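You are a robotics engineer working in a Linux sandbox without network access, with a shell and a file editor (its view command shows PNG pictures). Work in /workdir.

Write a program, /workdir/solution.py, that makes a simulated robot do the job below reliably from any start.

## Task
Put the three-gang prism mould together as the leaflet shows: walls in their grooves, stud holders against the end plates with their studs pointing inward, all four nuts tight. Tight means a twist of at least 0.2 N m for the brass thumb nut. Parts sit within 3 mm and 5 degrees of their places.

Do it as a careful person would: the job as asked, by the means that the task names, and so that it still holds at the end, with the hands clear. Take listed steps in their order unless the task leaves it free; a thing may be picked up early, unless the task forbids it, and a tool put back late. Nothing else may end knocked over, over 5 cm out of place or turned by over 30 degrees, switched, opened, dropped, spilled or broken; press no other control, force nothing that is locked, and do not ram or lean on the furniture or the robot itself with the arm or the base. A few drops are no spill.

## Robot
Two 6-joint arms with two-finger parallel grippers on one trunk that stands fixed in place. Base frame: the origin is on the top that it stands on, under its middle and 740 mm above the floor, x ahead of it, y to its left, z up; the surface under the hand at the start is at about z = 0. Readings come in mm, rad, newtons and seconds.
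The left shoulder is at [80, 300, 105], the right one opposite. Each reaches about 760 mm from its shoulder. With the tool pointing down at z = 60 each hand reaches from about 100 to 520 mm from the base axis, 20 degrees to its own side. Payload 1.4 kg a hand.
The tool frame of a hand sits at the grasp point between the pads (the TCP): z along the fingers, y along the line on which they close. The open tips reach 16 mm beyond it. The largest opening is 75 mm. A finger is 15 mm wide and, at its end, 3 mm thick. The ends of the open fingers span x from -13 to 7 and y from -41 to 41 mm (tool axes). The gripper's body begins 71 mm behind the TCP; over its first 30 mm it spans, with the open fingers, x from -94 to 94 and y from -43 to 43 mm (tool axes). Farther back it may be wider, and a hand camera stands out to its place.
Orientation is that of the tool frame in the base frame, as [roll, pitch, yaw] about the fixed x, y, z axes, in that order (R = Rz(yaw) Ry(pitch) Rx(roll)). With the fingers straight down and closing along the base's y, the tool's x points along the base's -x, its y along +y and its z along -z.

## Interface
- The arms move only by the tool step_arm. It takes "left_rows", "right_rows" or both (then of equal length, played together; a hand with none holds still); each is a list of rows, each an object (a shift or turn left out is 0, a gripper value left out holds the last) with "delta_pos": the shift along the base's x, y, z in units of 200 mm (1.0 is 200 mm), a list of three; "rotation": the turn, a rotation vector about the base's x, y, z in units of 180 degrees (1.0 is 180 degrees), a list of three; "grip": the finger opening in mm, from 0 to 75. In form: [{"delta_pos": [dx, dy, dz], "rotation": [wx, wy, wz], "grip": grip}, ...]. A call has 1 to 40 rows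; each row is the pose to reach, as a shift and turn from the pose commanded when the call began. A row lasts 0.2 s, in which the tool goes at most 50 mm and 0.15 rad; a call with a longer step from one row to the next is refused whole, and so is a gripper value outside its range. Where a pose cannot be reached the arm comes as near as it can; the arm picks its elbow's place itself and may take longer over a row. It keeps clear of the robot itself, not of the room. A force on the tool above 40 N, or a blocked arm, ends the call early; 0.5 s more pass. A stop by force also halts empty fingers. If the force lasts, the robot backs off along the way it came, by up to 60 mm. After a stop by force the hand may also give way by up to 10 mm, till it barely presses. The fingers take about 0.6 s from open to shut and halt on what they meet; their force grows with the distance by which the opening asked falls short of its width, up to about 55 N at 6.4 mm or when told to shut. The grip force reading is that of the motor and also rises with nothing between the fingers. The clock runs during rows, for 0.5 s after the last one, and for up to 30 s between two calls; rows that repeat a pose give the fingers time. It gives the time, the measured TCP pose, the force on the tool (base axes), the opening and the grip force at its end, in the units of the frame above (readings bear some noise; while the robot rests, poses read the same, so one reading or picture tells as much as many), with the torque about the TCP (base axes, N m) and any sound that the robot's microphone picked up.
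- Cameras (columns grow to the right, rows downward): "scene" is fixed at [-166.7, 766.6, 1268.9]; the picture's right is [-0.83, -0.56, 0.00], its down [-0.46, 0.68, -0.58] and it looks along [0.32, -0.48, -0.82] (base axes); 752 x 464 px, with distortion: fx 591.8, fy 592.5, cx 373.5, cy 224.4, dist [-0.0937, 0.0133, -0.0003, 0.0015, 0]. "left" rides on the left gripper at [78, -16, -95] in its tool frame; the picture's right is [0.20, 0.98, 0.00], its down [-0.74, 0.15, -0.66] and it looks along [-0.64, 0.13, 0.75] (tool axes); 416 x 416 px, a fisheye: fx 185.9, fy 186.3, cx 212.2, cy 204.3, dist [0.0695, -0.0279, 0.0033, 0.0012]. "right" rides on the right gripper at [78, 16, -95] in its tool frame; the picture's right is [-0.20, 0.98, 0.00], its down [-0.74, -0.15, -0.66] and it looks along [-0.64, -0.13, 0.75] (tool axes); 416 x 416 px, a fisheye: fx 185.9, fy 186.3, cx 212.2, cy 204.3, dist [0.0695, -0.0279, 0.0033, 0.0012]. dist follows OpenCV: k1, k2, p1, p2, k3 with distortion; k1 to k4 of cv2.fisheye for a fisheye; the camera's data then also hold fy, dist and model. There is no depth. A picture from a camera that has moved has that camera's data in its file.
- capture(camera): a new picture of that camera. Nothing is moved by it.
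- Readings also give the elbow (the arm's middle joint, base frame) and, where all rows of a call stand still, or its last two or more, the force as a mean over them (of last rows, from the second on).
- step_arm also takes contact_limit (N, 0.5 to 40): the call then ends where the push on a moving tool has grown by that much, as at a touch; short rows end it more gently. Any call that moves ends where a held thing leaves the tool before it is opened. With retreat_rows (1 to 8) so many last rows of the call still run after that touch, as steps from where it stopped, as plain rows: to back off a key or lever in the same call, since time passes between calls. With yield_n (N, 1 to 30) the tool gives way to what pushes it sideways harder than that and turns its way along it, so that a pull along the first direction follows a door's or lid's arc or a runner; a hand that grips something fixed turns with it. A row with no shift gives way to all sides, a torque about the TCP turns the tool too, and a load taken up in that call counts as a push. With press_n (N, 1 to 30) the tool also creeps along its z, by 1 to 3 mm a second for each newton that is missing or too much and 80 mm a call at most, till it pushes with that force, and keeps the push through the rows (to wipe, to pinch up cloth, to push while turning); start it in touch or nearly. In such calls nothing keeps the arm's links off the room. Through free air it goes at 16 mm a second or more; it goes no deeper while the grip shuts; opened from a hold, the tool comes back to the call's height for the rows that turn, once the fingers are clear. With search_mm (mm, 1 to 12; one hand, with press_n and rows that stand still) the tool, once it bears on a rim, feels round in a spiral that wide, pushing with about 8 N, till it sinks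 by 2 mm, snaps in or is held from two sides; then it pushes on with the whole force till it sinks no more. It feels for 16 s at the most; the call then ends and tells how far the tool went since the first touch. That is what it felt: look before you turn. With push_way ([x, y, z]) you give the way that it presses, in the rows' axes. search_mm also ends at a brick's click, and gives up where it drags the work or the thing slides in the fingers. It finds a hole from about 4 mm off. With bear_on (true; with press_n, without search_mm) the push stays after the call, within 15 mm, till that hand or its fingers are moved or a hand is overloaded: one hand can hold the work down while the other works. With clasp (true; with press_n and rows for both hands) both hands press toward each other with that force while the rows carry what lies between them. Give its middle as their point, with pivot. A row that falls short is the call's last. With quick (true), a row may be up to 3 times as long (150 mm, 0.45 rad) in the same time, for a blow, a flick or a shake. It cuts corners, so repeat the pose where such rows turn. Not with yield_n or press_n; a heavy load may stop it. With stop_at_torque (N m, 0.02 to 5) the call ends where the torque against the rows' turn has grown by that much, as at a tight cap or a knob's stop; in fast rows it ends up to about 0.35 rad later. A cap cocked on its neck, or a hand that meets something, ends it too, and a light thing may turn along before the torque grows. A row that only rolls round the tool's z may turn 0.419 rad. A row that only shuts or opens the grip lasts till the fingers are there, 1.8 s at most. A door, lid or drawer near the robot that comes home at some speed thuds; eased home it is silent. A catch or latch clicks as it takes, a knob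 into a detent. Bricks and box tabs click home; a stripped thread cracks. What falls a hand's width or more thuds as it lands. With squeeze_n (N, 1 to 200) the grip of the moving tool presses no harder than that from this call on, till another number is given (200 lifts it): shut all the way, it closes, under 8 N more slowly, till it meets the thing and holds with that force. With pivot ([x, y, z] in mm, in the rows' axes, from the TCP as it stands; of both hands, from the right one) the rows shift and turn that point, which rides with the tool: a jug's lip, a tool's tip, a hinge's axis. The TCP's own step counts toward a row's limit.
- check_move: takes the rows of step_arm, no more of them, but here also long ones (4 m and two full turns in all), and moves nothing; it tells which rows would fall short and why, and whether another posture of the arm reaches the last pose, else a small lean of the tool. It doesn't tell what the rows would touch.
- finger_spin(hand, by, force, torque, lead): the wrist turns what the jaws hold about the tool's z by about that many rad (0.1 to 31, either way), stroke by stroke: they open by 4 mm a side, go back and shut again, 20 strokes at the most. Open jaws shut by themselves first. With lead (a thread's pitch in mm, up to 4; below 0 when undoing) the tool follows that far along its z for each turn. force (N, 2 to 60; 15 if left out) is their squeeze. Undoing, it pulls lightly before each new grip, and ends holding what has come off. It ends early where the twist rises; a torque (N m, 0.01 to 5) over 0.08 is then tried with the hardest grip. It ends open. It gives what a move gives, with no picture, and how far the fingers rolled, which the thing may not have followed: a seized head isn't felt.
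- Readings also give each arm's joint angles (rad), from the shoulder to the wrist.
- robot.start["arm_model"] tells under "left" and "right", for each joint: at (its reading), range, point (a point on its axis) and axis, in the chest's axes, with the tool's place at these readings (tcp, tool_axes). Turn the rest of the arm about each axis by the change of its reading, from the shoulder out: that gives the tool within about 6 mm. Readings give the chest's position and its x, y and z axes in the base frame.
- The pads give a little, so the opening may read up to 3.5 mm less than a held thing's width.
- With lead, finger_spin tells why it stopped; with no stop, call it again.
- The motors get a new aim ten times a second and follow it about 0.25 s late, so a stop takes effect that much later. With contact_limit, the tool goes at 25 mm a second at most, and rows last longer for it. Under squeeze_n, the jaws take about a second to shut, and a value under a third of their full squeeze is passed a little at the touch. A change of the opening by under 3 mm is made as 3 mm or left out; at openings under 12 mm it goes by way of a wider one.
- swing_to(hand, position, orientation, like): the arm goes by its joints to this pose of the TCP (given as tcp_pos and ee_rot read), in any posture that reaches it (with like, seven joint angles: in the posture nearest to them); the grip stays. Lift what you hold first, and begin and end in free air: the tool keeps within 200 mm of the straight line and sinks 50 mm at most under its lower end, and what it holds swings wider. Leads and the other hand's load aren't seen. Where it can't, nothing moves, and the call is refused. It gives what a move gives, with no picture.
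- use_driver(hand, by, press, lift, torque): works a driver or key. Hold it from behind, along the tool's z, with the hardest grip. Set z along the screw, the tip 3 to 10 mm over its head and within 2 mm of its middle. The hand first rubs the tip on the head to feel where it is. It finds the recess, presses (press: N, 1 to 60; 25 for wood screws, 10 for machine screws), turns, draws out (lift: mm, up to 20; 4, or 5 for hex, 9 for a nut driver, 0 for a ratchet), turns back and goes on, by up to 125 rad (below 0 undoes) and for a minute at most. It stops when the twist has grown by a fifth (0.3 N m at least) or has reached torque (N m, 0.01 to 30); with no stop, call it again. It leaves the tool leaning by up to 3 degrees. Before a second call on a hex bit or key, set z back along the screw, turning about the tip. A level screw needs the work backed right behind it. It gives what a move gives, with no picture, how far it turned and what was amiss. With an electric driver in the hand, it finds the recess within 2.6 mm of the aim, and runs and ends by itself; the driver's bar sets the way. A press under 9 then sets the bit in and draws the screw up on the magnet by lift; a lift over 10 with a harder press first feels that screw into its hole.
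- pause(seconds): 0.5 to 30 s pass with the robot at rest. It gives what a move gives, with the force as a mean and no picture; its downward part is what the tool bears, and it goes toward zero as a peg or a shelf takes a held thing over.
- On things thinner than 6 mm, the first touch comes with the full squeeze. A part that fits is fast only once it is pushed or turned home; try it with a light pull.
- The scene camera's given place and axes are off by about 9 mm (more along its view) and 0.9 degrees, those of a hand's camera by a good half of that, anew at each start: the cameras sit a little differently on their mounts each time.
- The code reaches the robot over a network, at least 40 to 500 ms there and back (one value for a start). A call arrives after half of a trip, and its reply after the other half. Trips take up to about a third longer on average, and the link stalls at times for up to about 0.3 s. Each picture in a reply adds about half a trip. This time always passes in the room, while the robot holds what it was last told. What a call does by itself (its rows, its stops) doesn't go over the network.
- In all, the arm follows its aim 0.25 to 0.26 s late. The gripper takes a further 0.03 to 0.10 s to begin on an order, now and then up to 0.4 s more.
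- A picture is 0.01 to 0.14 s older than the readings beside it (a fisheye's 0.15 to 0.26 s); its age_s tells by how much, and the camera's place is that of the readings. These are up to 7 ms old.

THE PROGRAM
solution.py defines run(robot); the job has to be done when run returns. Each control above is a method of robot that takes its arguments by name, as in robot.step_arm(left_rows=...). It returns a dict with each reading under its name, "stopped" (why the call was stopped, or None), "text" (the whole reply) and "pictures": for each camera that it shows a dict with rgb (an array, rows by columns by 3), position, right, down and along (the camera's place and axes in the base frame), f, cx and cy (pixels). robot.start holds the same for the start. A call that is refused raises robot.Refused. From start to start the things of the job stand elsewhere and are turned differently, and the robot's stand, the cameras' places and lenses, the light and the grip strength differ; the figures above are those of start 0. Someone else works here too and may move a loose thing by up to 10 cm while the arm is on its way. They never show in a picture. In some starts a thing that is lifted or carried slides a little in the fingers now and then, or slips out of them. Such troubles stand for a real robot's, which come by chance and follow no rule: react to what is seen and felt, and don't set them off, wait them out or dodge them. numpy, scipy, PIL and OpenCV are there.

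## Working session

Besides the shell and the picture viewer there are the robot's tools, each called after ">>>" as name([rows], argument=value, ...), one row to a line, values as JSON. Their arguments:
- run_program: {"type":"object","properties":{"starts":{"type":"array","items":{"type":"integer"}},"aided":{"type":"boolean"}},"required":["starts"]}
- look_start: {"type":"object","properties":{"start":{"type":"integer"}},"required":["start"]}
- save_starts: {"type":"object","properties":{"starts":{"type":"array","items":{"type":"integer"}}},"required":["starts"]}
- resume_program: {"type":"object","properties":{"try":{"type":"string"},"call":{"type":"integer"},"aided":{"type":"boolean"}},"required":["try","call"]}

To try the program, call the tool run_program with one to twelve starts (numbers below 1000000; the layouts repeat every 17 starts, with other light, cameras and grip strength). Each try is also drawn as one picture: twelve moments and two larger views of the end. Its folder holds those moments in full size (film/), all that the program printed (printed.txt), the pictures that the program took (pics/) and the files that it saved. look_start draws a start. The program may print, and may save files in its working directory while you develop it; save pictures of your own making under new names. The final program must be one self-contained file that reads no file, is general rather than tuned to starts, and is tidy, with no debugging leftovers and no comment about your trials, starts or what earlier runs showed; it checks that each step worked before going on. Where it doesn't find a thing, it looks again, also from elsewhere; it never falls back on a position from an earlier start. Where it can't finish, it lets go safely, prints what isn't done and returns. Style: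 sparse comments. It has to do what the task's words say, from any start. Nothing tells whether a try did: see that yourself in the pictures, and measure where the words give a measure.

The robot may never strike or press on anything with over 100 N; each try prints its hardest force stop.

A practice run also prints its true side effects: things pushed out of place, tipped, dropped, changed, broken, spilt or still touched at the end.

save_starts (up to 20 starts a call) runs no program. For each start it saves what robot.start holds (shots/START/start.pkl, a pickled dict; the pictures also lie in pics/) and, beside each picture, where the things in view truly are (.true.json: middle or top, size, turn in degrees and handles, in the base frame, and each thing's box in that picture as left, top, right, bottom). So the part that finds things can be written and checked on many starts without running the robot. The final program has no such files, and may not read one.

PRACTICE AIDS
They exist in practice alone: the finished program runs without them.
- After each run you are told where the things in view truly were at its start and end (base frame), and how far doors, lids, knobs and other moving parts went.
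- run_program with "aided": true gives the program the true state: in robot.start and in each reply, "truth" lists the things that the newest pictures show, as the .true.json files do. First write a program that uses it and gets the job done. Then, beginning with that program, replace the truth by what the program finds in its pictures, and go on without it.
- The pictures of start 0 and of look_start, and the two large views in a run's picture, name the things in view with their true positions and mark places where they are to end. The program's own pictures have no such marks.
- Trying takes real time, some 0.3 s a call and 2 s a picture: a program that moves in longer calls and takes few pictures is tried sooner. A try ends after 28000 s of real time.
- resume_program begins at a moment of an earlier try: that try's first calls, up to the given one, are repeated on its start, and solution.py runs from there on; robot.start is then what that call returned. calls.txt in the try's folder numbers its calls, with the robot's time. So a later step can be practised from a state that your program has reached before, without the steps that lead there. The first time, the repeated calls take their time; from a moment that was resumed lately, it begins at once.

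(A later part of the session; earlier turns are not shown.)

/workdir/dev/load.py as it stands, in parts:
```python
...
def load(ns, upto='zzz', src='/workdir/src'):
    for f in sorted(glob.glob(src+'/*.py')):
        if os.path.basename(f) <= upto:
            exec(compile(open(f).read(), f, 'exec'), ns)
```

```bash
cd /workdir; cat src/c_view.py src/cc_hunt.py
```

```text
# ---------------------------------------------------------------- pictures and edge fitting

def sample(image, uv):
    flat = uv.reshape(-1, 2).astype(np.float32)
    pad = -len(flat) % 512
    grid = np.concatenate([flat, np.zeros((pad, 2), np.float32)]).reshape(-1, 512, 2)
    values = cv2.remap(image, grid, None, cv2.INTER_LINEAR, borderMode=cv2.BORDER_REPLICATE)
    return values.reshape((-1,) + image.shape[2:])[:len(flat)].reshape(uv.shape[:-1] + image.shape[2:])


class View:
    """A picture with its lens, its pose and a mask of the pixels that show the room."""

    def __init__(self, picture):
        self.rgb = np.asarray(picture["rgb"])
        self.fisheye = picture.get("model") == "fisheye"
        self.focal = np.array([picture["f"], picture.get("fy", picture["f"])])
        self.centre = np.array([picture["cx"], picture["cy"]])
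        self.dist = np.array(picture.get("dist", np.zeros(5)), float)
        u, _, vt = np.linalg.svd(np.stack([picture["right"], picture["down"], picture["along"]], 1))
        self.pose = frame(picture["position"], u @ vt)
        h, w = self.rgb.shape[:2]
        self.mask = np.zeros((h, w), np.uint8)
        self.mask[3:-3, 3:-3] = 1
        if self.fisheye:
            v, u = np.mgrid[:h, :w]
            self.mask &= np.hypot(u - self.centre[0], v - self.centre[1]) < 1.13 * self.focal[0]
        self.clear, self.open, self.hand = self.mask, self.mask, []
        self.image = self.rgb.astype(np.float32)
        self.fields, self.colours = {}, {}

    def project(self, P):
        """Pixels of points given in the camera's frame."""
        x, y, z, k = P[..., 0], P[..., 1], P[..., 2], self.dist
        if self.fisheye:
            r = np.hypot(x, y) + 1e-9
            angle = np.minimum(np.arctan2(r, z), 1.6)
            t = angle * angle
            scale = angle * (1 + t * (k[0] + t * (k[1] + t * (k[2] + t * k[3])))) / r
            return np.stack([x * scale, y * scale], -1) * self.focal + self.centre
        a, b = np.clip(x / np.maximum(z, 1), -1.2, 1.2), np.clip(y / np.maximum(z, 1), -1.2, 1.2)
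        t = a * a + b * b
        scale = 1 + t * (k[0] + t * (k[1] + t * k[4]))
        return np.stack([a * scale + 2 * k[2] * a * b + k[3] * (t + 2 * a * a),
                         b * scale + 2 * k[3] * a * b + k[2] * (t + 2 * b * b)], -1) * self.focal + self.centre

    def pixels(self, points):
        return self.project(apply(inv(self.pose), points))

    def rays(self, uv):
        """Unit directions, in the camera's frame, of pixels."""
        uv = np.asarray(uv, float)
        guess = (uv - self.centre) / self.focal
        for _ in range(8):
            r = np.linalg.norm(guess, axis=-1, keepdims=True) + 1e-9
            ray = np.concatenate([guess * np.sin(r) / r, np.cos(r)] if self.fisheye else [guess, np.ones_like(r)], -1)
            guess = guess + (uv - self.project(100 * ray)) / self.focal
        return unit(ray)

    def shows(self, uv, mask):
        h, w = mask.shape
        u, v = np.rint(uv[..., 0]).astype(int), np.rint(uv[..., 1]).astype(int)
        return mask[np.clip(v, 0, h - 1), np.clip(u, 0, w - 1)] > 0

    def sees(self, points):
        """Which points lie in the picture and not behind the hand."""
        P = apply(inv(self.pose), points)
        uv = self.project(P)
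        seen = self.shows(uv, self.mask) & (P[:, 2] > 0)
        for planes in self.hand:
            doubt = np.flatnonzero(seen & ~self.shows(uv, self.clear))
            rate = P[doubt] @ planes[:, :3].T
            t = (1.2 - planes[:, 3]) / np.where(np.abs(rate) < 1e-9, 1e-9, rate)
            enter, leave = np.where(rate < 0, t, 0).max(1), np.where(rate < 0, 1, t).min(1)
            seen[doubt] = enter > np.minimum(leave, 1)
        return seen

    def field(self, blur):
        """Thinned edges as vectors at twice their angle, spread by a blur."""
        if not self.fields:
            image = cv2.GaussianBlur(self.image, (0, 0), 0.8)
            gx, gy = [steps(cv2.Sobel(image, -1, dx, 1 - dx, scale=1 / 8), image) for dx in (1, 0)]
            xx, xy, yy = np.sum(gx * gx, -1), np.sum(gx * gy, -1), np.sum(gy * gy, -1)
            level = cv2.blur(image.mean(-1), (9, 9)) / 100 + 0.2
            strength, angle = np.sqrt(np.hypot(xx - yy, 2 * xy) / level), np.arctan2(2 * xy, xx - yy)
            grid = np.stack(np.meshgrid(*[np.arange(n, dtype=np.float32) for n in strength.shape[::-1]]), -1)
            across = np.stack([np.cos(angle / 2), np.sin(angle / 2)], -1)
            ridge = np.maximum(*[cv2.remap(strength, grid + s * across, None, cv2.INTER_LINEAR) for s in (-1, 1)]) <= strength
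            self.fields[0] = (clearness(strength) * ridge * self.mask)[..., None] * np.stack([np.cos(angle), np.sin(angle)], -1)
        if blur not in self.fields:
            self.fields[blur] = cv2.GaussianBlur(self.fields[0], (0, 0), blur) * (2.5 * blur)
        return self.fields[blur]

    def colour(self, material):
        """From 0 to 1, how well each pixel shows this material."""
        if not self.colours:
            r, g, b = np.moveaxis(np.log(cv2.GaussianBlur(self.image, (0, 0), 0.8) + 6), -1, 0)
            lit = self.mask > 0
            warm, yellow = r - b, g - 0.46 * r - 0.54 * b
            warm, yellow = warm - np.percentile(warm[lit], 15), yellow - np.median(yellow[lit])
            grey, top = ramp(warm, 0.48, 0.22) * ramp(warm, -0.4, -0.2), np.median(np.r_[warm[lit & (warm > 0.3)], 0.6])
            self.colours = dict(steel=grey, blue=ramp(warm, -0.2, -0.45), brass=ramp(yellow, 0.09, 0.2) * ramp(warm, 0.3, 0.5),
                                wood=ramp(warm - top, 0.03, 0.2), white=grey * ramp(g - np.median(g[lit]), 0.15, 0.45))
        return self.colours[material].astype(np.float32)

    def match(self, blur, uv, normal):
        """How well the picture shows edges with these normals at these pixels: about 1 on a clear edge."""
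        found = sample(self.field(blur), uv)
        return np.minimum(found[..., 0] * (normal[..., 0] ** 2 - normal[..., 1] ** 2) + found[..., 1] * 2 * normal[..., 0] * normal[..., 1], 1)


def steps(change, colour):
    """A change of colour, weighted so that a change of tint counts more than one of light."""
    light = change.mean(-1, keepdims=True)
    return np.concatenate([light, 1.15 * (change - light * colour / (colour.mean(-1, keepdims=True) + 5))], -1)


def clearness(strength):
    return strength ** 2 / (strength ** 2 + 4.0 ** 2)


class Edges:
    """The edges of some parts as a view should show them, and the steps in colour found across them."""
    STEP = 0.5

    def __init__(self, view, parts, others, pivot):
        eye = view.pose[:3, 3]
        columns = []
        for shape, T in parts:
            P, tangent, tags, weight = shape.edges_from(apply(inv(T), eye))
            columns.append((apply(T, P), tangent @ T[:3, :3].T, tags, weight))
        P, tangent, tags, weight = [np.concatenate(c) for c in zip(*columns)]
        keep = view.sees(P)
        for shape, T in list(parts) + list(others):
            if len(shape.boxes):
                keep[keep] = ~blocked(apply(inv(T), P[keep]), apply(inv(T), eye), shape.boxes)
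        P, tangent, tags = P[keep], tangent[keep], tags[keep]
        uv = view.pixels(P)
        slope = np.stack([view.pixels(P + 0.01 * e) - uv for e in (X, Y, Z)], -1) / 0.01
        along = np.einsum("nij,nj->ni", slope, tangent)
        stretch = np.linalg.norm(along, axis=1)
        along = unit(along)
        normal = along[:, ::-1] * (1, -1)
        self.view, self.points, self.tags, self.uv, self.normal, self.stretch = view, P, tags, uv, normal, stretch
        self.motion = np.concatenate([slope, np.cross((P - pivot)[:, None], slope)], -1)
        self.jacobian = np.einsum("ni,nij->nj", normal, self.motion)
        self.offsets = np.arange(-5, 5.01, self.STEP)
        if not len(P):
            self.strength = np.zeros((0, len(self.offsets)))
            self.weight = np.zeros(0)
            return
        line = uv[:, None] + self.offsets[:, None] * normal[:, None]
        spread = np.clip(stretch, 0.7, 1.5)[:, None, None] * along[:, None]
        spread[tags == "hole"] *= 0.5
        profile = sum(sample(view.image, line + s * spread) for s in (-1, 0, 1)) / 3
        profile = cv2.GaussianBlur(profile, (7, 1), 1.0)
        change = steps(np.gradient(profile, self.STEP, axis=1), profile)
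        level = np.sqrt(profile.mean(-1).mean(-1, keepdims=True) / 100 + 0.2)
        self.strength = np.linalg.norm(change, axis=-1) / level * view.shows(line, view.mask)
        self.weight = weight[keep] * np.clip(stretch * 1.2, 0.05, 1) * self.apart()

    def apart(self):
        """Low for samples that run too close beside another edge to be told from it."""
        _, near = cKDTree(self.uv).query(self.uv, [k + 1 for k in range(min(14, len(self.uv)))])
        d = self.uv[near] - self.uv[:, None]
        across = np.abs(np.sum(d * self.normal[:, None], -1))
        beside = np.sum(d * d, -1) - across ** 2 < (2.2 * np.maximum(self.stretch, 0.5)[:, None]) ** 2
        beside &= (np.abs(np.sum(self.normal[near] * self.normal[:, None], -1)) > 0.8) & (across > 0.45)
        nearest = np.where(beside, across, 9).min(1)
        return np.clip((nearest - 1.5) / 2.5, 0.1, 1)

    def peaks(self, count=4):
        """Offsets and strengths of the strongest steps across each sample."""
        s = self.strength
        mid, left, right = s[:, 1:-1], s[:, :-2], s[:, 2:]
        height = np.where((mid >= left) & (mid > right) & (left > 0) & (right > 0), mid, 0)
        place = self.offsets[1:-1] + self.STEP * 0.5 * (left - right) / np.minimum(left - 2 * mid + right, -1e-6)
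        best = np.argsort(-height, 1)[:, :count]
        return np.take_along_axis(place, best, 1), np.take_along_axis(height, best, 1)


def search(edges, spread, rng):
    """Distinct nudges from a normal prior, best first, that lay the edges on those of their pictures."""
    n = spread.shape[1]
    total = sum(e.weight.sum() for e in edges)
    picks = [(e, rng.choice(len(e.uv), 1 + int(160 * e.weight.sum() / total), p=e.weight / e.weight.sum())) for e in edges if len(e.uv)]
    J = np.concatenate([e.jacobian[i] for e, i in picks]) @ spread
    metric = J.T @ J / len(J)

    def score(tries, blur):
        found = [e.view.match(blur, e.uv[i] + (tries @ (e.motion[i] @ spread).reshape(-1, n).T).reshape(len(tries), -1, 2), e.normal[i])
                 for e, i in picks]
        return np.concatenate(found, 1).mean(1) - 0.005 * np.sum(tries * tries, 1)

    size = np.sqrt(np.trace(metric))
    blurs = [b for b in (6.0, 3.5, 2.0) if b < size / 2.2] + [1.2, 1.2, 1.2]
    kept = rng.normal(size=(int(np.clip(150 * size, 400, 2500)), n)) * 1.2
    kept = kept[np.argsort(-score(kept, blurs[0]))[:40]]
    for blur, count in zip(blurs, np.geomspace(36, 12, len(blurs)).astype(int)):
        stride = np.linalg.cholesky(np.linalg.inv(metric * n / (1.3 * blur) ** 2 + 3 * np.eye(n)))
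        tries = kept[:, None] + (rng.normal(size=(len(kept), 24, n)) * np.linspace(0, 1.5, 24)[:, None]) @ stride.T
        scores = score(tries.reshape(-1, n), blur).reshape(len(kept), -1)
        kept = tries[np.arange(len(kept)), scores.argmax(1)][np.argsort(-scores.max(1))[:count]]
    distinct = []
    for u in kept:
        if all((u - v) @ metric @ (u - v) > 1.0 for v in distinct):
            distinct.append(u)
    return [spread @ u for u in distinct]


class Fit:
    """Moves parts as one body, within a prior given as a 6 x n square root of a covariance, onto a picture's edges."""

    def __init__(self, views, parts, spread, pivot, others=(), seek=3):
        self.pivot, self.spread = np.array(pivot, float), spread
        self.look = lambda: [Edges(v, [(s, self.moved(T)) for s, T in parts], others, self.pivot + self.nudge[:3]) for v in views]
        self.nudge = np.zeros(6)
        self.support = self.seen = 0.0
        self.merit = -1.0
        self.info = np.zeros((6, 6))
        self.edges = self.look()
        if sum(len(e.uv) for e in self.edges) < 8:
            return
        best = dict(vars(self))
        for self.nudge in search(self.edges, spread, np.random.default_rng(0))[:seek] if seek else [self.nudge]:
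            if self.settle() and self.merit > best["merit"]:
                best = dict(vars(self))
            if best["support"] > 0.9:
                break
        vars(self).update(best)

    def settle(self):
        for widths in ((1.6, 1.3, 1.1), (1.0, 0.8, 0.7)):
            self.edges = self.look()
            if sum(len(e.uv) for e in self.edges) < 8:
                return False
            self.refine(widths)
        return True

    def moved(self, T):
        centre = frame(self.pivot)
        return nudged(centre, self.nudge) @ inv(centre) @ T

    def refine(self, widths):
        edges = [e for e in self.edges if len(e.uv)]
        J = np.concatenate([e.jacobian for e in edges])
        weight = np.concatenate([e.weight for e in edges])
        place, height = [np.concatenate(c) for c in zip(*[e.peaks() for e in edges])]
        rows, step = np.arange(len(J)), np.zeros(6)
        A = J @ self.spread
        now = np.linalg.lstsq(self.spread, self.nudge, rcond=None)[0]
        for width in np.repeat(widths, 2):
            miss = place - (J @ step)[:, None]
            trust = clearness(height) / (1 + (miss / width) ** 2) ** 2
            best = np.argmax(trust * (0.5 + height / (height.max(1, keepdims=True) + 1e-6)), 1)
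            w = weight * trust[rows, best] / 0.8 ** 2
            u = np.linalg.solve(A.T @ (w[:, None] * A) + np.eye(len(now)), A.T @ (w * place[rows, best]) - now)
            step = self.spread @ u
        self.nudge = np.r_[self.nudge[:3] + step[:3], rotvec(rot(step[3:]) @ rot(self.nudge[3:]))]
        self.info = J.T @ (w[:, None] * J)
        self.miss = miss[rows, best]
        self.hit = (np.abs(self.miss) < 1.0) * np.clip(height[rows, best] / 2.0 - 0.5, 0, 1)
        self.tags = np.concatenate([e.tags for e in edges])
        self.points = np.concatenate([e.points for e in edges])
        self.weight = weight
        self.seen = weight.sum()
        self.support = weight @ self.hit / self.seen
        self.merit = weight @ (self.hit * clearness(height[rows, best]) * (1 - self.miss ** 2 / 2)) / self.seen - 0.005 * np.sum((now + u) ** 2)


def prior(shift, turn):
    """Independent standard deviations in mm and degrees, each one number or three."""
    sigma = np.r_[np.ones(3) * shift, np.ones(3) * turn * DEG]
    return np.diag(sigma)[:, sigma > 0]


def about(spread, pivot, other):
    """A prior about one pivot as one about another."""
    return np.vstack([spread[:3] + np.cross(spread[3:].T, np.subtract(other, pivot)).T, spread[3:]])


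def joined(*spreads):
    """The prior of the sum of independent nudges."""
    values, vectors = np.linalg.eigh(sum(s @ s.T for s in spreads))
    return (vectors * np.sqrt(np.maximum(values, 0)))[:, values > 1e-10]


def mask_hand(view, mount, opening):
    """Takes the hand's own fingers and body out of the view's mask, and notes how far off they are."""
    hulls = [finger_points(h, side, opening) for h in FINGER_HULLS for side in (-1, 1)] + [np.array(RAIL, float)]
    hulls.append(np.array([(x, y, z) for x in (-75, -12) for y in (-30, 30) for z in (-90, -200)], float))
    hidden = np.zeros_like(view.mask)
    for corners in hulls:
        corners = apply(inv(mount), corners)
        t = np.linspace(0, 1, 4)[:, None, None, None]
        uv = view.project((corners[:, None] * t + corners * (1 - t)).reshape(-1, 3))
        cv2.fillConvexPoly(hidden, cv2.convexHull(np.rint(uv).astype(np.int32)), 1)
        view.hand.append(ConvexHull(corners).equations)
    view.clear = view.mask & (1 - cv2.dilate(hidden, cv2.getStructuringElement(cv2.MORPH_ELLIPSE, (7, 7))))


# ---------------------------------------------------------------- looking for parts all over a picture

COLOURS = dict(base="steel", end="steel", wall="steel", holder="brass", nut="brass", bar="blue", rack="wood", leaflet="white")
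COUNTS = dict(rack=1, end=2, wall=4, holder=6, bar=2, nut=4)
# Turns about its x (degrees) in which a part can lie on a flat top, the usual one first.
RESTS = dict(base=(0,), rack=(0,), leaflet=(60,), end=(0, 90, -90), wall=(0, 90), bar=(0, 90), holder=(0, 90, -48), nut=(0, 90))


def middle_of(kind):
    return np.array((0, 0, SHAPES[kind].boxes[0, 1, 2] / 2))


def corners_of(kind):
    return np.array([c for box in SHAPES[kind].boxes for c in product(*box.T)])


def tinted(kind, T):
    """For a batch of poses, points that show the part's own colour: steel mirrors the table on all but its upper face."""
    shape, middle = SHAPES[kind], middle_of(kind)
    points = 0.65 * (shape.samples[np.linspace(0, len(shape.samples) - 1, 24).astype(int), 0] - middle)
    if kind in ("end", "wall"):
        up = T[..., None, 2, :3]
        points = np.where(np.abs(up) == np.abs(up).max(-1, keepdims=True), np.sign(up) * (90, 5, HEIGHT / 2), points * (1.3, 0.5, 1))
    return apply(T, middle + points)


def rivals(kind, T):
    """The kinds and poses that look much like this one."""
    centre = frame(middle_of(kind))
    flips = [T, T @ centre @ frame(turn=Z * np.pi) @ inv(centre)]
    if kind in ("end", "wall"):
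        return [("wall", T)] + [("end", flip) for flip in flips]
    return [(kind, flip) for flip in flips[:2 if kind == "holder" and abs(T[2, 1]) < 0.4 else 1]]


def hidden(points, view, things):
    """Which points these things hide from the view."""
    return np.any([blocked(apply(inv(T), points), apply(inv(T), view.pose[:3, 3]), shape.boxes) for shape, T in things]
                  + [np.zeros(len(points), bool)], 0)


def share(view, material, points, covers, unseen=1.0):
    """How far those of the points that are in sight show this material."""
    points = points[view.sees(points) & ~hidden(points, view, covers)]
    return sample(view.colour(material), view.pixels(points)).mean() if len(points) > 1 else unseen


def blot(view, mask, centres, radii):
    """Clears from the mask what these balls cover."""
    P = apply(inv(view.pose), centres)
    distance = np.linalg.norm(P, axis=1)
    for uv, radius, far, ahead in zip(view.project(P), np.broadcast_to(radii, len(P)), distance, P[:, 2] > 0):
        if ahead and far > 1.3 * radius:
            cv2.circle(mask, tuple(int(c) for c in uv), int(1.05 * view.focal[0] * np.arcsin(radius / far) + 1), 0, -1)
    return mask


class Hunt:
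    """Searches one view for the poses of one kind of part. A state is x, y, lift, yaw, pitch and roll of the part's middle."""

    def __init__(self, view, kind, floor, rng):
        self.view, self.kind, self.floor, self.rng = view, kind, floor, rng
        shape, self.middle = SHAPES[kind], middle_of(kind)
        picks = np.searchsorted(np.cumsum(shape.weights), (np.arange(90) + 0.5) / 90 * shape.weights.sum())
        self.samples = shape.samples[picks].astype(np.float32)
        self.corners = shape.samples[:, 0][ConvexHull(shape.samples[:, 0]).vertices] - self.middle
        self.corners = np.vstack([self.corners] + [rod[1] - self.middle for rod in shape.rods])
        self.size = np.linalg.norm(self.corners, axis=1).max()
        self.colour = view.colour(COLOURS[kind])

    def poses(self, states):
        x, y, lift, yaw, pitch, roll = states.T
        T = np.tile(np.eye(4), (len(states), 1, 1))
        T[:, :3, :3] = axis_turns(Z, yaw) @ axis_turns(Y, pitch) @ axis_turns(X, roll)
        z = self.floor(states[:, :2]) + np.abs(lift) - (T[:, 2, :3] @ self.corners.T).min(1)
        T[:, :3, 3] = np.c_[x, y, z] - T[:, :3, :3] @ self.middle
        return T

    def score(self, states, blur):
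        view = self.view
        T = self.poses(states)
        M = (inv(view.pose) @ T).astype(np.float32)
        P = apply(M, self.samples[:, 0])
        tangent, face, other = [self.samples[:, i] @ np.swapaxes(M[:, :3, :3], 1, 2) for i in (1, 2, 3)]
        sight, uv = -unit(P), view.project(P)
        along = view.project(P + tangent) - uv
        weight = np.clip(np.maximum(np.sum(face * sight, -1), np.sum(other * sight, -1)) / 0.3, 0, 1)
        weight *= np.minimum(np.linalg.norm(along, axis=-1) * np.linalg.norm(P, axis=-1) / view.focal[0], 1) * np.where(face @ view.pose[2, :3] < -0.5, 0.4, 1)
        seen = view.shows(uv, view.open)
        edges = np.sum(weight * seen * view.match(blur, uv, unit(along)[..., ::-1] * (1, -1)), 1) / (np.sum(weight * (0.4 + 0.6 * seen), 1) + 1)
        uv = view.pixels(tinted(self.kind, T))
        seen = view.shows(uv, view.open)
        colour = np.sum(seen * sample(cv2.GaussianBlur(self.colour, (0, 0), blur / 2), uv), 1) / np.sum(0.4 + 0.6 * seen, 1)
        return (edges + 0.15) * (0.25 + colour)

    def seeds(self, count, fresh, rests, wobble):
        """Random states under pixels of the part's colour."""
        view, rng = self.view, self.rng
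        chance = self.colour * fresh
        chance = (chance / (cv2.blur(self.colour, (31, 31)) + 0.05) if self.size < 100 else chance).ravel().astype(float)
        if chance.sum() < 5:
            return np.zeros((0, 6))
        v, u = np.unravel_index(rng.choice(len(chance), count, p=chance / chance.sum()), fresh.shape)
        states = np.zeros((count, 6))
        states[:, 3] = rng.uniform(-np.pi, np.pi, count)
        states[:, [2, 4, 5]] = rng.normal(size=(count, 3)) * wobble
        states[:, 5] += rng.choice(RESTS[self.kind][:rests], count) * DEG
        rays, eye = view.rays(np.c_[u, v]) @ view.pose[:3, :3].T, view.pose[:3, 3]
        under = lambda z: (eye + rays * ((z - eye[2]) / np.minimum(rays[:, 2], -0.01))[:, None])[:, :2]
        states[:, :2] = under(20)
        height = tinted(self.kind, self.poses(states))[np.arange(count), rng.integers(0, 24, count), 2]
        states[:, :2] = under(height if self.size < 100 else apply(self.poses(states), self.middle)[:, 2])
        if self.kind == "leaflet":
            states[:, 3] = np.arctan2(states[:, 1], states[:, 0]) - np.pi / 2 + rng.normal(0, 0.3, count)
        ahead, aside = (220, 330) if self.kind == "base" else (420, 400) if self.kind == "leaflet" else (600, 800)
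        return states[(rays[:, 2] < -0.1) & (np.abs(states[:, 0] - 360) < ahead) & (np.abs(states[:, 1]) < aside)]

    def best(self, states, scores, count, apart):
        """The best states, no two of them alike."""
        order = np.argsort(-scores)[:12 * count]
        marks = apply(self.poses(states[order]), [self.middle, self.middle + self.size * X, self.middle + self.size * Z / 3])
        free, kept = np.ones(len(order), bool), []
        while free.any() and len(kept) < count:
            i = np.argmax(free)
            kept.append(order[i])
            free &= np.linalg.norm(marks - marks[i], axis=-1).max(1) > apart
        return states[kept], scores[kept]

    def run(self, fresh, rests=1, wobble=(0, 0, 0), count=2500):
        """Likely poses with their scores, in the first so many rests, give or take a wobble in lift, pitch and roll."""
        states = self.seeds(count, fresh, rests, wobble)
        if not len(states):
            return []
        pixel = np.median(np.linalg.norm(np.c_[states[:, :2], 0 * states[:, 0]] - self.view.pose[:3, 3], axis=1)) / self.view.focal[0]
        blurs = [b for b in (8.0, 4.0) if b * pixel < self.size / 6] + [2.5, 2.5, 1.5, 1.5, 1.2]
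        free = np.r_[1, 1, wobble[0] / 10, 1.5 / self.size, np.sign(wobble[1:]) / (self.size, np.ptp(self.corners[:, 1:], axis=0).max() / 2)]
        scores = self.score(states, blurs[0])
        for blur, keep in zip(blurs, np.geomspace(50, 14, len(blurs)).astype(int)):
            states, _ = self.best(states, scores, keep, 0.5 * self.size)
            steps = self.rng.normal(size=(len(states), 20, 6)) * free * blur * pixel * np.linspace(0, 1.3, 20)[:, None]
            slide = self.rng.normal(size=steps.shape[:2]) * np.linspace(0, 0.03 * blur * self.size, 20)
            steps[..., :2] += slide[..., None] * np.c_[np.cos(states[:, 3]), np.sin(states[:, 3])][:, None]
            tries = states[:, None] + steps
            scores = self.score(tries.reshape(-1, 6), blur).reshape(len(states), -1)
            states, scores = tries[np.arange(len(states)), scores.argmax(1)], scores.max(1)
        states, scores = self.best(states, scores, 12, 0.25 * self.size)
        return list(zip(scores, self.poses(states)))
```

```bash
cd /workdir; ls runs | tail -5; L=runs/031_start34/log.txt; grep -n "PLAN nut" $L; awk '/PLAN nut/{c++} c>=1' $L | grep -vE "route|snug|reach|review" | cut -c1-170 | awk 'NR<=75'
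```

```text
029_start34
029_start36
030_start34
030_start36
031_start34
643:[637 1155s] PLAN nut 2.03 left [128.94  45.01   0.  ] [ 0.1   0.   -0.99] [336.59  65.24  60.  ] True [2.22 2.03 2.04 2.05]
716:[727 1357s] PLAN nut 3.18 left [153.19 -12.51   0.  ] [ 0.21  0.   -0.98] [436.11  55.51  60.  ] True [3.24 3.18 3.18]
817:[862 1637s] PLAN nut 1.93 right [ 161.6  -128.24    0.  ] [ 0.  0. -1.] [ 318.11 -123.86   60.  ] True [1.93 1.94]
851:[893 1690s] PLAN nut 1.93 right [ 259.85 -479.15    0.  ] [ 0.  0. -1.] [ 318.11 -123.86   60.  ] True [1.93 1.94]
885:[925 1749s] PLAN nut 1.93 right [199.77 -90.9    0.  ] [ 0.  0. -1.] [ 318.11 -123.86   60.  ] True [1.93 1.95]
968:[1025 1959s] PLAN nut 2.33 right [230.5   -1.13   0.  ] [ 0.1   0.   -0.99] [ 417.64 -133.59   60.  ] True [2.33]
[637 1155s] PLAN nut 2.03 left [128.94  45.01   0.  ] [ 0.1   0.   -0.99] [336.59  65.24  60.  ] True [2.22 2.03 2.04 2.05]
[641 1167s] sight nut [ 0.   -0.    2.85] [-0.23 -0.12 -0.  ] 0.82 57.46
[643 1168s] sight nut [ 0.84  0.06 -0.45] [-0.13 -0.1   0.  ] 0.82 58.91
[646 1172s] sight nut [-0.07  0.16  0.8 ] [-0.14  0.18 -0.  ] 0.81 59.84
[646 1172s] before closing [ 0.57 -0.97  1.14]
[647 1173s] closed 24.80 55.20
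[649 1176s] held wide [ 0.76 -0.01 -0.45  0.03  1.   -0.  ] 0.71 0.56 0.60
[649 1176s] held [ 0.57  0.21 -0.07  0.05  0.13 -0.01] 0.77 38.63 at [ 0.23 -0.   19.93]
[652 1183s] held [ 0.78  0.29  0.02  0.02 -0.17 -0.01] 0.86 38.62 at [ 0.84  0.19 19.86]
[652 1183s] mould [ 0.61  1.98 -1.13] [0.03 0.05 0.12] 0.81 524.32
[652 1183s] OFFSET [-1.78 -0.68 27.57] [-0.34 -0.39 -0.  ] [-3.4  1.7 -1.7]
[654 1186s] held [ 1.    0.3  -0.2   0.05 -0.19 -0.01] 0.84 38.62 at [ 0.95  0.28 19.94]
[654 1186s] mould [ 0.04 -0.22 -0.21] [-0.07 -0.05 -0.08] 0.78 505.66
[654 1186s] OFFSET [-0.57  1.29 17.09] [ 0.04 -0.05  0.1 ] [-1.4 -1.3  0. ]
[656 1188s] held [ 0.92  0.27 -0.09  0.05 -0.24 -0.01] 0.82 38.62 at [ 1.16  0.28 19.72]
[656 1188s] mould [-0.09 -0.05 -0.16] [0.01 0.09 0.  ] 0.79 484.85
[656 1188s] OFFSET [ 0.92 -0.81 12.72] [-0.24 -0.1   0.02] [-0.6 -0.3  0.8]
[658 1191s] held wide [ 1.43  0.18 -0.72  0.04 -0.12 -0.01] 0.77 0.63 0.63
[658 1191s] held [ 0.91  0.29 -0.07  0.04 -0.34 -0.01] 0.77 38.61 at [ 1.07  0.25 19.84]
[658 1191s] mould [-0.02  0.16 -0.31] [ 0.02 -0.16  0.13] 0.81 487.97
[658 1191s] OFFSET [-0.43  0.57 11.97] [ 0.24 -0.04 -0.06] [-1.5 -0.6  1. ]
[661 1198s] held [ 0.59  0.13 -0.25 -0.02 -0.28  0.  ] 0.82 37.63 at [ 1.02  0.27 19.85]
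[661 1198s] mould [-0.23 -0.33  0.29] [ 0.05 -0.14 -0.08] 0.82 479.48
[661 1198s] OFFSET [-0.03  0.22  7.16] [ 0.42  0.5  -0.33] [ 1.1 -0.5 -0.2]
[661 1198s] RESULT nut 0 [-0.03  0.22  7.16] [ 0.42  0.5  -0.33]
[663 1203s] PULL 0.47 [-2.7  5.1 -8.4] 12
[666 1208s] CHECKPOINT 666
[666 1208s] TIGHTEN left 3.14 [ 0.1   0.   -0.99]
[669 1215s] mould [ 1.27  1.78 -0.71] [-0.06  0.01  0.16] 0.80 538.70
[669 1215s] nut height [-0.13  0.22  6.15] 0.81 56.30
[672 1219s] mould [-1.31 -1.32 -0.1 ] [-0.01 -0.39 -0.18] 0.82 446.40
[672 1219s] nut height [0.03 0.05 6.64] 0.81 59.82
[674 1226s] STROKE 0 False 6.64 0.09 [ 0.  -0.4  0.3] 24.80 [ -4. -15.  11.   3.   9. -11.]
[677 1236s] STROKE 1 False 6.14 0.09 [ 1.4 -2.  -0.4] 24.80 [ -3. -12.   7.   5.   5.  -6.]
[680 1246s] STROKE 2 False 5.64 0.08 [ 0.2 -0.8 -0.3] 24.80 [ -2. -11.   8.   5.   8.  -8.]
[683 1256s] STROKE 3 False 5.14 0.06 [ 2.1 -3.1  0.5] 24.80 [ -1. -18.  16.  -0.  14. -11.]
[687 1263s] mould [ 0.97  1.45 -0.25] [ 0.15 -0.01  0.27] 0.83 451.30
[687 1263s] nut height [ 0.04 -0.01  4.61] 0.85 59.84
[689 1270s] STROKE 4 False 4.61 0.08 [ 0.6 -1.9  1.4] 24.80 [ -3. -10.  12.   3.  18.  -7.]
[692 1280s] STROKE 5 False 4.11 0.10 [ 1.4 -2.   0.7] 24.80 [ -6. -14.  11.   5.  18. -14.]
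[695 1290s] STROKE 6 False 3.61 0.09 [ 0.6 -2.1  0.7] 24.80 [ -4.  -9.   4.   9.  19. -11.]
[698 1300s] STROKE 7 False 3.11 0.07 [ 2.6 -3.9  1.9] 24.40 [-4. -9.  6.  8. 22. -7.]
[702 1307s] mould [-1.07 -1.2  -0.8 ] [-0.03 -0.01 -0.18] 0.83 447.08
[702 1307s] nut height [ 0.09 -0.06  2.81] 0.87 57.99
[704 1313s] STROKE 8 False 2.81 0.09 [ 3.6 -4.2  2.1] 24.80 [-3. -8. 13.  1. 18. -8.]
[707 1323s] STROKE 9 False 2.31 0.04 [ 3.3 -3.6  0.3] 24.80 [ -1. -17.  14.   1.  11. -15.]
[710 1333s] STROKE 10 False 1.81 0.09 [ 2.6 -3.4  0.6] 24.80 [ 2. -9.  7.  9. 11. -6.]
[713 1340s] STOPPED stopped in row 3 (left hand): the torque grew by the amount asked; the commanded pose is now the measured one
[713 1340s] TEXT stopped in row 3 (left hand): the torque grew by the amount asked; the commanded pose is now the measured one
[714 1341s] STROKE 11 True 1.31 0.05 [-0.5  0.8 -0.2] 24.80 [-0.  1. -2.  2. -1.  2.]
[718 1345s] mould [-0.13 -0.32  0.22] [ 0.03 -0.04 -0.15] 0.83 438.22
[718 1345s] nut height [ 0.03 -0.07  1.32] 0.77 59.81
[727 1357s] CHECKPOINT 727
[727 1357s] PLAN nut 3.18 left [153.19 -12.51   0.  ] [ 0.21  0.   -0.98] [436.11  55.51  60.  ] True [3.24 3.18 3.18]
[730 1364s] sight nut [-0.04  0.13  2.83] [-0.26 -0.06 -0.  ] 0.82 57.01
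[732 1366s] sight nut [0.38 0.99 0.61] [-0.22 -0.07  0.  ] 0.84 57.64
[735 1369s] sight nut [0.45 0.05 1.11] [-0.23 -0.02 -0.  ] 0.88 61.71
[735 1369s] before closing [ 1.17 -1.35  1.6 ]
[736 1371s] closed 24.80 54.80
[738 1373s] held wide [ 0.04 -0.15  0.05 -0.01  0.28  0.  ] 0.74 0.59 0.60
[738 1373s] held [-0.05 -0.17  0.19  0.    0.16  0.  ] 0.75 38.79 at [ 1.13 -0.   19.97]
[741 1380s] held wide [ 0.36 -0.26 -0.2   0.08  0.44 -0.01] 0.79 0.71 0.71
[741 1380s] held [ 0.07 -0.2   0.18  0.08  0.2  -0.01] 0.78 38.79 at [ 1.13 -0.17 20.15]
[741 1380s] mould [ 0.76  3.36 -1.44] [ 0.01 -0.33  0.06] 0.78 506.91
[741 1380s] OFFSET [-2.59  0.92 28.61] [ 0.02  0.23 -0.23] [-2.8  1.6 -0.5]
[743 1383s] held wide [-0.05 -0.14  0.34  0.06  0.29 -0.01] 0.78 0.70 0.70
[743 1383s] held [ 0.   -0.15  0.28  0.06  0.23 -0.01] 0.78 38.79 at [ 1.26 -0.23 20.14]
[743 1383s] mould [ 0.04 -0.04 -0.33] [-0.11  0.06 -0.1 ] 0.77 474.06
[743 1383s] OFFSET [ 0.22  1.59 14.44] [ 0.43 -0.32  0.07] [-5.2  2.2 -1.7]
[745 1385s] held [ 0.23 -0.16  0.01  0.06  0.41 -0.01] 0.81 38.79 at [ 1.21 -0.17 20.24]
[745 1385s] mould [-0.37 -0.07  0.07] [-0.11  0.07  0.03] 0.75 450.85
[745 1385s] OFFSET [-0.39 -0.69 11.04] [0.09 0.05 0.03] [ 1.2 -1.5  0.3]
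[748 1393s] held wide [ 1.78 -0.56 -1.44 -0.09  1.83  0.03] 0.83 0.73 0.71
[748 1393s] held [ 0.23 -0.27  0.55 -0.09  0.58  0.02] 0.79 38.98 at [ 1.5  -0.18 19.96]
[748 1393s] mould [ 0.01  0.04 -0.01] [ 0.    0.09 -0.05] 0.73 439.96
```

```bash
cd /workdir; L=runs/031_start34/log.txt; awk '/^\[1025 /{c=1} c' $L | grep -vE "route|snug|review" | cut -c1-170 | head -120
```

```text
[1025 1959s]   reach [-0.81 -0.05  0.92  0.18 -0.32  0.01]
[1025 1959s] CHECKPOINT 1025
[1025 1959s] PLAN nut 2.33 right [230.5   -1.13   0.  ] [ 0.1   0.   -0.99] [ 417.64 -133.59   60.  ] True [2.33]
[1029 1966s] sight nut [0.01 0.01 1.82] [ 0.14 -0.15  0.  ] 0.76 54.27
[1030 1968s]   reach [-0.16  0.5  -0.16  0.16 -0.23  0.17]
[1031 1968s] sight nut [ 0.2   0.07 -0.06] [-0.08 -0.11 -0.  ] 0.80 56.42
[1034 1972s]   reach [-0.07  0.73  0.7   0.44 -0.08 -0.1 ]
[1035 1972s] sight nut [-0.33 -0.04  0.93] [0.11 0.14 0.  ] 0.89 58.10
[1035 1972s] before closing [-0.38  0.67  1.63]
[1036 1974s] closed 24.40 54.80
[1037 1976s]   reach [-0.94  0.05  0.62  0.23 -0.12  0.13]
[1038 1976s] held wide [-1.61 -0.26  2.22 -0.06 -0.35  0.  ] 0.79 0.65 0.65
[1038 1976s] held [-0.03  0.    0.16 -0.08  0.31  0.01] 0.77 36.42 at [ 0.87  0.   19.35]
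[1042 1982s] held [-0.12  0.19 -0.01 -0.08 -0.35  0.01] 0.80 37.39 at [ 0.94  0.03 19.51]
[1042 1982s] mould [-0.84  0.42 -0.23] [0.25 0.18 0.06] 0.88 371.32
[1042 1982s] OFFSET [ 0.61  0.43 24.33] [ 0.24 -0.06  0.07] [8.1 3.1 0.6]
[1044 1985s] held wide [-2.75 -0.33  3.81 -0.05 -3.44  0.01] 0.76 0.63 0.63
[1044 1985s] held [ 0.11  0.2  -0.31 -0.07 -0.21  0.  ] 0.77 38.41 at [ 0.63  0.21 19.34]
[1044 1985s] mould [ 0.59 -1.82 -1.26] [-0.03  0.09 -0.28] 0.87 362.10
[1044 1985s] OFFSET [ 1.11  0.65 20.62] [-0.21 -0.12  0.09] [ 0.1 -0.4  1.1]
[1046 1987s] held wide [-3.9  -0.51  5.5  -0.04 -4.75  0.01] 0.70 0.59 0.66
[1046 1987s] held [ 0.2   0.13 -0.31 -0.08 -0.12  0.01] 0.79 37.41 at [ 0.91  0.22 19.04]
[1046 1987s] mould [0.14 0.14 0.1 ] [ 0.13  0.02 -0.  ] 0.87 346.68
[1046 1987s] OFFSET [-0.09 -0.04 11.29] [-0.05  0.34  0.3 ] [-0.4  0.3  1.6]
[1049 1995s] held wide [ 2.82  0.82 -3.77 -0.13  2.08  0.01] 0.86 0.70 0.61
[1049 1995s] held [ 2.82  0.82 -3.77 -0.13  2.08  0.01] 0.86 38.43 at [ 4.39  0.87 15.53]
[1049 1995s] mould [-0.49  0.27  0.04] [-0.07  0.06  0.08] 0.87 350.15
[1049 1995s] OFFSET [-2.89  0.31  9.46] [-0.5   1.99  0.62] [-2.3 -1.5 -1.2]
[1049 1995s] RESULT nut 0 [-2.89  0.31  9.46] [-0.5   1.99  0.62]
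[1050 1997s]   reach [-0.28 -0.01  0.49  0.04 -0.03 -0.07]
[1052 1998s] held wide [-0.16  0.    0.12  0.01  0.2  -0.  ] 0.83 0.71 0.68
[1052 1998s] held [ 0.13 -0.   -0.26  0.   -0.16 -0.  ] 0.80 42.47 at [ 4.39  0.87 15.53]
[1052 1998s] mould [ 0.2  -1.28 -0.81] [ 0.31  0.3  -0.25] 0.87 409.65
[1052 1998s] OFFSET [ 1.09 -0.75 26.01] [-0.2   0.08  0.22] [3.8 2.8 0.8]
[1054 2001s] held [ 0.14  0.02 -0.34 -0.01 -0.09  0.  ] 0.87 42.22 at [ 4.48  0.87 15.28]
[1054 2001s] mould [-0.34  0.05 -0.8 ] [-0.06  0.03  0.08] 0.85 404.23
[1054 2001s] OFFSET [-0.96 -1.29 19.69] [-0.14 -0.01 -0.06] [ 0.1 -0.3  0. ]
[1056 2004s] held [-0.01 -0.02 -0.1  -0.08 -0.24  0.01] 0.83 42.01 at [ 4.51  0.89 15.2 ]
[1056 2004s] mould [0.   0.17 0.07] [ 0.1  -0.   -0.01] 0.87 373.07
[1056 2004s] OFFSET [ 0.79  0.4  11.31] [ 0.08 -0.1  -0.14] [1.7 1.2 3.3]
[1059 2011s] held wide [-0.55 -0.02  0.64 -0.04  0.07  0.  ] 0.82 0.67 0.65
[1059 2011s] held [ 0.13 -0.   -0.24 -0.05  0.    0.01] 0.80 42.49 at [ 4.32  0.87 15.46]
[1059 2011s] mould [-0.33  0.43  0.39] [-0.01 -0.04  0.01] 0.87 377.40
[1059 2011s] OFFSET [ 0.3   0.32 11.48] [-0.06 -0.54  0.26] [1.3 1.6 1. ]
[1059 2011s] RESULT nut 1 [ 0.3   0.32 11.48] [-0.06 -0.54  0.26]
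[1060 2014s]   reach [-0.   -0.22 -0.52 -0.03  0.08 -0.06]
[1062 2015s] held wide [-0.18  0.02  0.13  0.02  0.12 -0.  ] 0.82 0.69 0.68
[1062 2015s] held [ 0.08  0.03 -0.26  0.02 -0.18 -0.  ] 0.80 42.47 at [ 4.52  0.88 15.29]
[1062 2015s] mould [-0.9   0.89 -1.62] [0.16 0.33 0.12] 0.88 437.55
[1062 2015s] OFFSET [ 0.   -1.87 29.29] [-0.97 -0.11 -0.28] [-0.2 -0.8  0.3]
[1064 2018s] held [ 0.23  0.02 -0.38 -0.04 -0.09  0.01] 0.81 42.60 at [ 4.42  0.89 15.29]
[1064 2018s] mould [ 0.57 -1.75  0.09] [ 0.1   0.03 -0.27] 0.87 391.13
[1064 2018s] OFFSET [ 1.27  0.37 18.25] [-0.09  0.15  0.14] [0.7 0.9 0.2]
[1066 2020s] held [ 0.01 -0.08 -0.12 -0.09 -0.11  0.01] 0.86 43.48 at [ 4.6   0.9  15.17]
[1066 2020s] mould [ 0.33 -0.28 -0.09] [ 0.07 -0.03 -0.03] 0.87 368.46
[1066 2020s] OFFSET [ 1.22  0.74 11.39] [-0.01  0.3  -0.08] [2.9 2.7 5.4]
[1068 2023s] held wide [ 0.09  0.01 -0.23 -0.02 -0.16  0.  ] 0.76 0.66 0.66
[1068 2023s] held [ 0.07  0.01 -0.19 -0.03 -0.11  0.  ] 0.77 42.47 at [ 4.37  0.81 15.43]
[1068 2023s] mould [-0.16  0.01  0.11] [0.01 0.02 0.01] 0.86 375.09
[1068 2023s] OFFSET [ 0.17 -0.26 11.52] [-0.03 -0.2   0.23] [1.9 1.7 4.9]
[1071 2030s] held wide [ 0.66  0.14 -0.93 -0.02  0.57  0.  ] 0.78 0.65 0.65
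[1071 2030s] held [ 0.11  0.01 -0.25 -0.02 -0.07  0.  ] 0.76 42.48 at [ 4.43  0.88 15.35]
[1071 2030s] mould [-0.7   1.33  0.19] [-0.02 -0.04  0.18] 0.86 380.25
[1071 2030s] OFFSET [-0.21 -0.27 11.54] [-0.14 -0.88  0.34] [-1.8 -0.9  0.2]
[1071 2030s] RESULT nut 2 [-0.21 -0.27 11.54] [-0.14 -0.88  0.34]
[1072 2033s]   reach [-0.22 -0.43 -0.88 -0.07  0.17 -0.06]
[1074 2034s] held [-0.04  0.02 -0.14  0.02 -0.22 -0.  ] 0.83 42.02 at [ 4.48  0.88 15.29]
[1074 2034s] mould [-0.94  0.6  -1.48] [0.1  0.33 0.14] 0.85 429.47
[1074 2034s] OFFSET [-0.64 -1.77 29.59] [-0.46 -0.04 -0.08] [-4.1 -3.  -2.3]
[1076 2037s] held [ 0.14 -0.   -0.29 -0.1   0.01  0.01] 0.82 42.80 at [ 4.29  0.88 15.41]
[1076 2037s] mould [ 0.7  -1.46  0.08] [ 0.19  0.06 -0.26] 0.87 370.93
[1076 2037s] OFFSET [ 0.02  1.79 16.3 ] [0.2  0.58 0.14] [-2.  -0.9 -1.7]
[1078 2040s] held [-0.06  0.01 -0.06 -0.05 -0.15  0.01] 0.82 42.01 at [ 4.54  0.89 15.24]
[1078 2040s] mould [-0.   -0.05 -0.01] [ 0.03 -0.05 -0.01] 0.85 384.99
[1078 2040s] OFFSET [ 0.96 -0.56 12.89] [-0.08 -0.37 -0.14] [0.2 0.3 0.8]
[1081 2047s] held [-0.09 -0.03 -0.02 -0.03 -0.18  0.  ] 0.84 42.02 at [ 4.29  0.89 15.48]
[1081 2047s] mould [-0.3  -0.08  0.12] [-0.01 -0.06 -0.06] 0.87 387.17
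[1081 2047s] OFFSET [ 1.36 -1.39 11.25] [-0.44 -0.98  0.43] [-2.4 -1.  -1.3]
[1081 2047s] RESULT nut 3 [ 1.36 -1.39 11.25] [-0.44 -0.98  0.43]
[1082 2049s]   reach [ 0.26 -0.84 -0.5   0.06  0.1  -0.14]
[1082 2049s] TROUBLE a thumb nut does not catch its thread
[1082 2049s] CHECKPOINT 1082
[1083 2051s]   reach [-0.14  0.85  0.25 -0.09 -0.06  0.14]
[1083 2051s] TROUBLE there is no place to put the thumb nut down
[1083 2051s] CHECKPOINT 1083
[1084 2052s]   reach [ 0.24 -0.14 -0.33 -0.02  0.04 -0.06]
[1084 2052s] TROUBLE there is no place to put the thumb nut down
[1084 2052s] CHECKPOINT 1084
[1085 2054s]   reach [-1.13 -0.14 -1.28 -0.11  0.19  0.05]
[1085 2054s] TROUBLE there is no place to put the thumb nut down
[1085 2054s] CHECKPOINT 1085
[1086 2056s]   reach [-0.64 -0.19  0.32  0.06 -0.08 -0.07]
[1086 2056s] TROUBLE there is no place to put the thumb nut down
[1086 2056s] CHECKPOINT 1086
[1087 2058s]   reach [-0.06 -0.7  -1.25 -0.09  0.16  0.03]
[1087 2058s] TROUBLE there is no place to put the thumb nut down
[1087 2058s] CHECKPOINT 1087
[1088 2059s]   reach [-0.52  0.19 -0.72 -0.02 -0.02 -0.03]
[1088 2059s] TROUBLE there is no place to put the thumb nut down
[1088 2059s] CHECKPOINT 1088
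[1089 2061s]   reach [ 0.1  -0.04 -1.6  -0.05  0.11 -0.  ]
[1089 2061s] TROUBLE there is no place to put the thumb nut down
[1089 2061s] CHECKPOINT 1089
[1090 2063s]   reach [ 0.18  0.22 -1.38 -0.06  0.13  0.02]
[1090 2063s] TROUBLE there is no place to put the thumb nut down
[1090 2063s] CHECKPOINT 1090
[1091 2065s]   reach [ 0.21 -0.41  1.9   0.23 -0.43 -0.07]
[1091 2065s] TROUBLE there is no place to put the thumb nut down
[1091 2065s] CHECKPOINT 1091
[1092 2066s]   reach [-0.63 -0.14 -4.46 -0.31  0.79  0.07]
[1092 2066s] TROUBLE there is no place to put the thumb nut down
[1092 2066s] CHECKPOINT 1092
[1093 2068s]   reach [ 0.35  0.45  2.68  0.3  -0.55 -0.05]
[1093 2068s] TROUBLE there is no place to put the thumb nut down
[1093 2068s] CHECKPOINT 1093
[1093 2068s] CRASH Traceback (most recent call last):
  File "<string>", line 5, in guarded
  File "solution.py", line 4, in <lambda>
    guarded(b, lambda: b.assemble())
                       ~~~~~~~~~~^^
```

```bash
cd /workdir; ls runs/031_start34/dbg | grep -E "^10(46|49)"; cat dev/sheet.py; cat dev/viz.py | head -40; python3 - <<'E'
import cv2,numpy as np
ims=[cv2.imread('/workdir/runs/031_start34/dbg/%s_held_nut.jpg'%n) for n in ('1046','1049')]
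import pickle
out=[]
for n,im in zip(('1046','1049'),ims):
    d=pickle.load(open('/workdir/runs/031_start34/dbg/%s_held_nut.pkl'%n,'rb'))
    raw=cv2.imdecode(d['view']['rgb'],1)[...,::-1]
    a=cv2.resize(raw[150:270,150:270],None,fx=5,fy=5,interpolation=cv2.INTER_CUBIC)
    b=cv2.resize(im[300:540,300:540],None,fx=2.5,fy=2.5,interpolation=cv2.INTER_CUBIC)
    out.append(np.hstack([a,b]))
cv2.imwrite('/workdir/tmp/a.png',np.vstack(out))
E
```

```text
1046_held_nut.jpg
1046_held_nut.pkl
1046_mould.jpg
1046_mould.pkl
1049_held_nut.jpg
1049_held_nut.pkl
1049_mould.jpg
1049_mould.pkl
import sys,glob,cv2,numpy as np
# usage: sheet.py run cols scale pattern...   (crop with CROP=y0,y1,x0,x1)
import os
run,cols,sc=sys.argv[1],int(sys.argv[2]),float(sys.argv[3]); fs=[]
for p in sys.argv[4:]: fs+=sorted(glob.glob(f'/workdir/runs/{run}/dbg/{p}*.jpg'))
y0,y1,x0,x1=map(int,os.environ.get('CROP','0,600,0,832').split(','))
ims=[]
for f in fs:
    im=cv2.imread(f); t=im[:18,:420].copy(); im=im[y0:y1,x0:x1].copy(); im[:18,:min(420,im.shape[1])]=t[:,:im.shape[1]]; ims.append(cv2.resize(im,None,fx=sc,fy=sc,interpolation=cv2.INTER_AREA if sc<1 else cv2.INTER_CUBIC))
h=max(i.shape[0] for i in ims); w=max(i.shape[1] for i in ims)
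W=np.zeros((h*((len(ims)+cols-1)//cols),w*min(cols,len(ims)),3),np.uint8)
for k,i in enumerate(ims): W[k//cols*h:k//cols*h+i.shape[0],k%cols*w:k%cols*w+i.shape[1]]=i
cv2.imwrite('/workdir/tmp/a.png',W); print(len(ims))
def up(rgb,S,gamma=0.8):
    im=(255*(rgb/255.)**gamma).astype(np.uint8)
    return cv2.resize(im,None,fx=S,fy=S,interpolation=cv2.INTER_CUBIC)[...,::-1].copy()
def dots(im,uv,S,col,r=1):
    for p in uv: cv2.circle(im,(int(((p[0]+.5)*S-.5)*16),int(((p[1]+.5)*S-.5)*16)),int(r*16),col,-1,cv2.LINE_AA,4)
def draw_fit(im,f,S,k=0,r=1):
    if not f.seen: return
    n=[len(e.uv) for e in f.edges]; a=sum(n[:k]); e=f.edges[k]; h=f.hit[a:a+n[k]]
    dots(im,e.uv[h>.5],S,(0,255,0),r); dots(im,e.uv[h<=.5],S,(0,0,255),r)
def draw_parts(im,view,parts,S,col=(0,255,255),others=(),r=1):
    if parts: dots(im,Edges(view,parts,others,np.zeros(3)).uv,S,col,r)
def label(im,t,y=14): cv2.putText(im,str(t),(2,y),0,.45,(0,255,255),1,cv2.LINE_AA); return im
def tile(ims,cols,out):
    h=max(i.shape[0] for i in ims); w=max(i.shape[1] for i in ims)
    W=np.zeros((h*((len(ims)+cols-1)//cols),w*min(cols,len(ims)),3),np.uint8)
    for k,i in enumerate(ims): W[k//cols*h:k//cols*h+i.shape[0],k%cols*w:k%cols*w+i.shape[1]]=i
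    cv2.imwrite(out,W)
KIND={'studded base plate':'base','grooved end plate':'end','mould wall':'wall','brass stud holder':'holder','blue clamp bar':'bar','brass thumb nut':'nut'}
def truth_parts(things):
    out=[]
    for t in things:
        k=KIND.get(t['name']); 
        if k is None: continue
        x,y,z=t['centre']; yaw=t['yaw']*DEG; z0=t['foot_top_z'][0]
        if k in('bar','holder'): yaw-=np.pi/2
        if k=='end': yaw+=np.pi/2
        T=flat_pose(x,y,z0,yaw)
        if k=='holder': T=T@frame((0,-7.5,0))
        out.append((k,T,t))
    return out
def rectify(view,T,xr,yr,z,res,grid=5):
    xs=np.arange(*xr,res); ys=np.arange(*yr,res)[::-1]
    P=np.stack([*np.meshgrid(xs,ys),np.full((len(ys),len(xs)),z)],-1)
    uv=view.pixels(apply(T,P)).astype(np.float32)
    im=up(cv2.remap(view.rgb,uv,None,cv2.INTER_CUBIC),1)
    if grid:
        for x in np.arange(np.ceil(xr[0]/grid)*grid,xr[1],grid):
            for y in np.arange(np.ceil(yr[0]/grid)*grid,yr[1],grid):
                cv2.circle(im,(int(round((x-xs[0])/res)),int(round((ys[0]-y)/res))),1,(0,0,255) if x==0 or y==0 else (0,255,255),-1)
    return im
```

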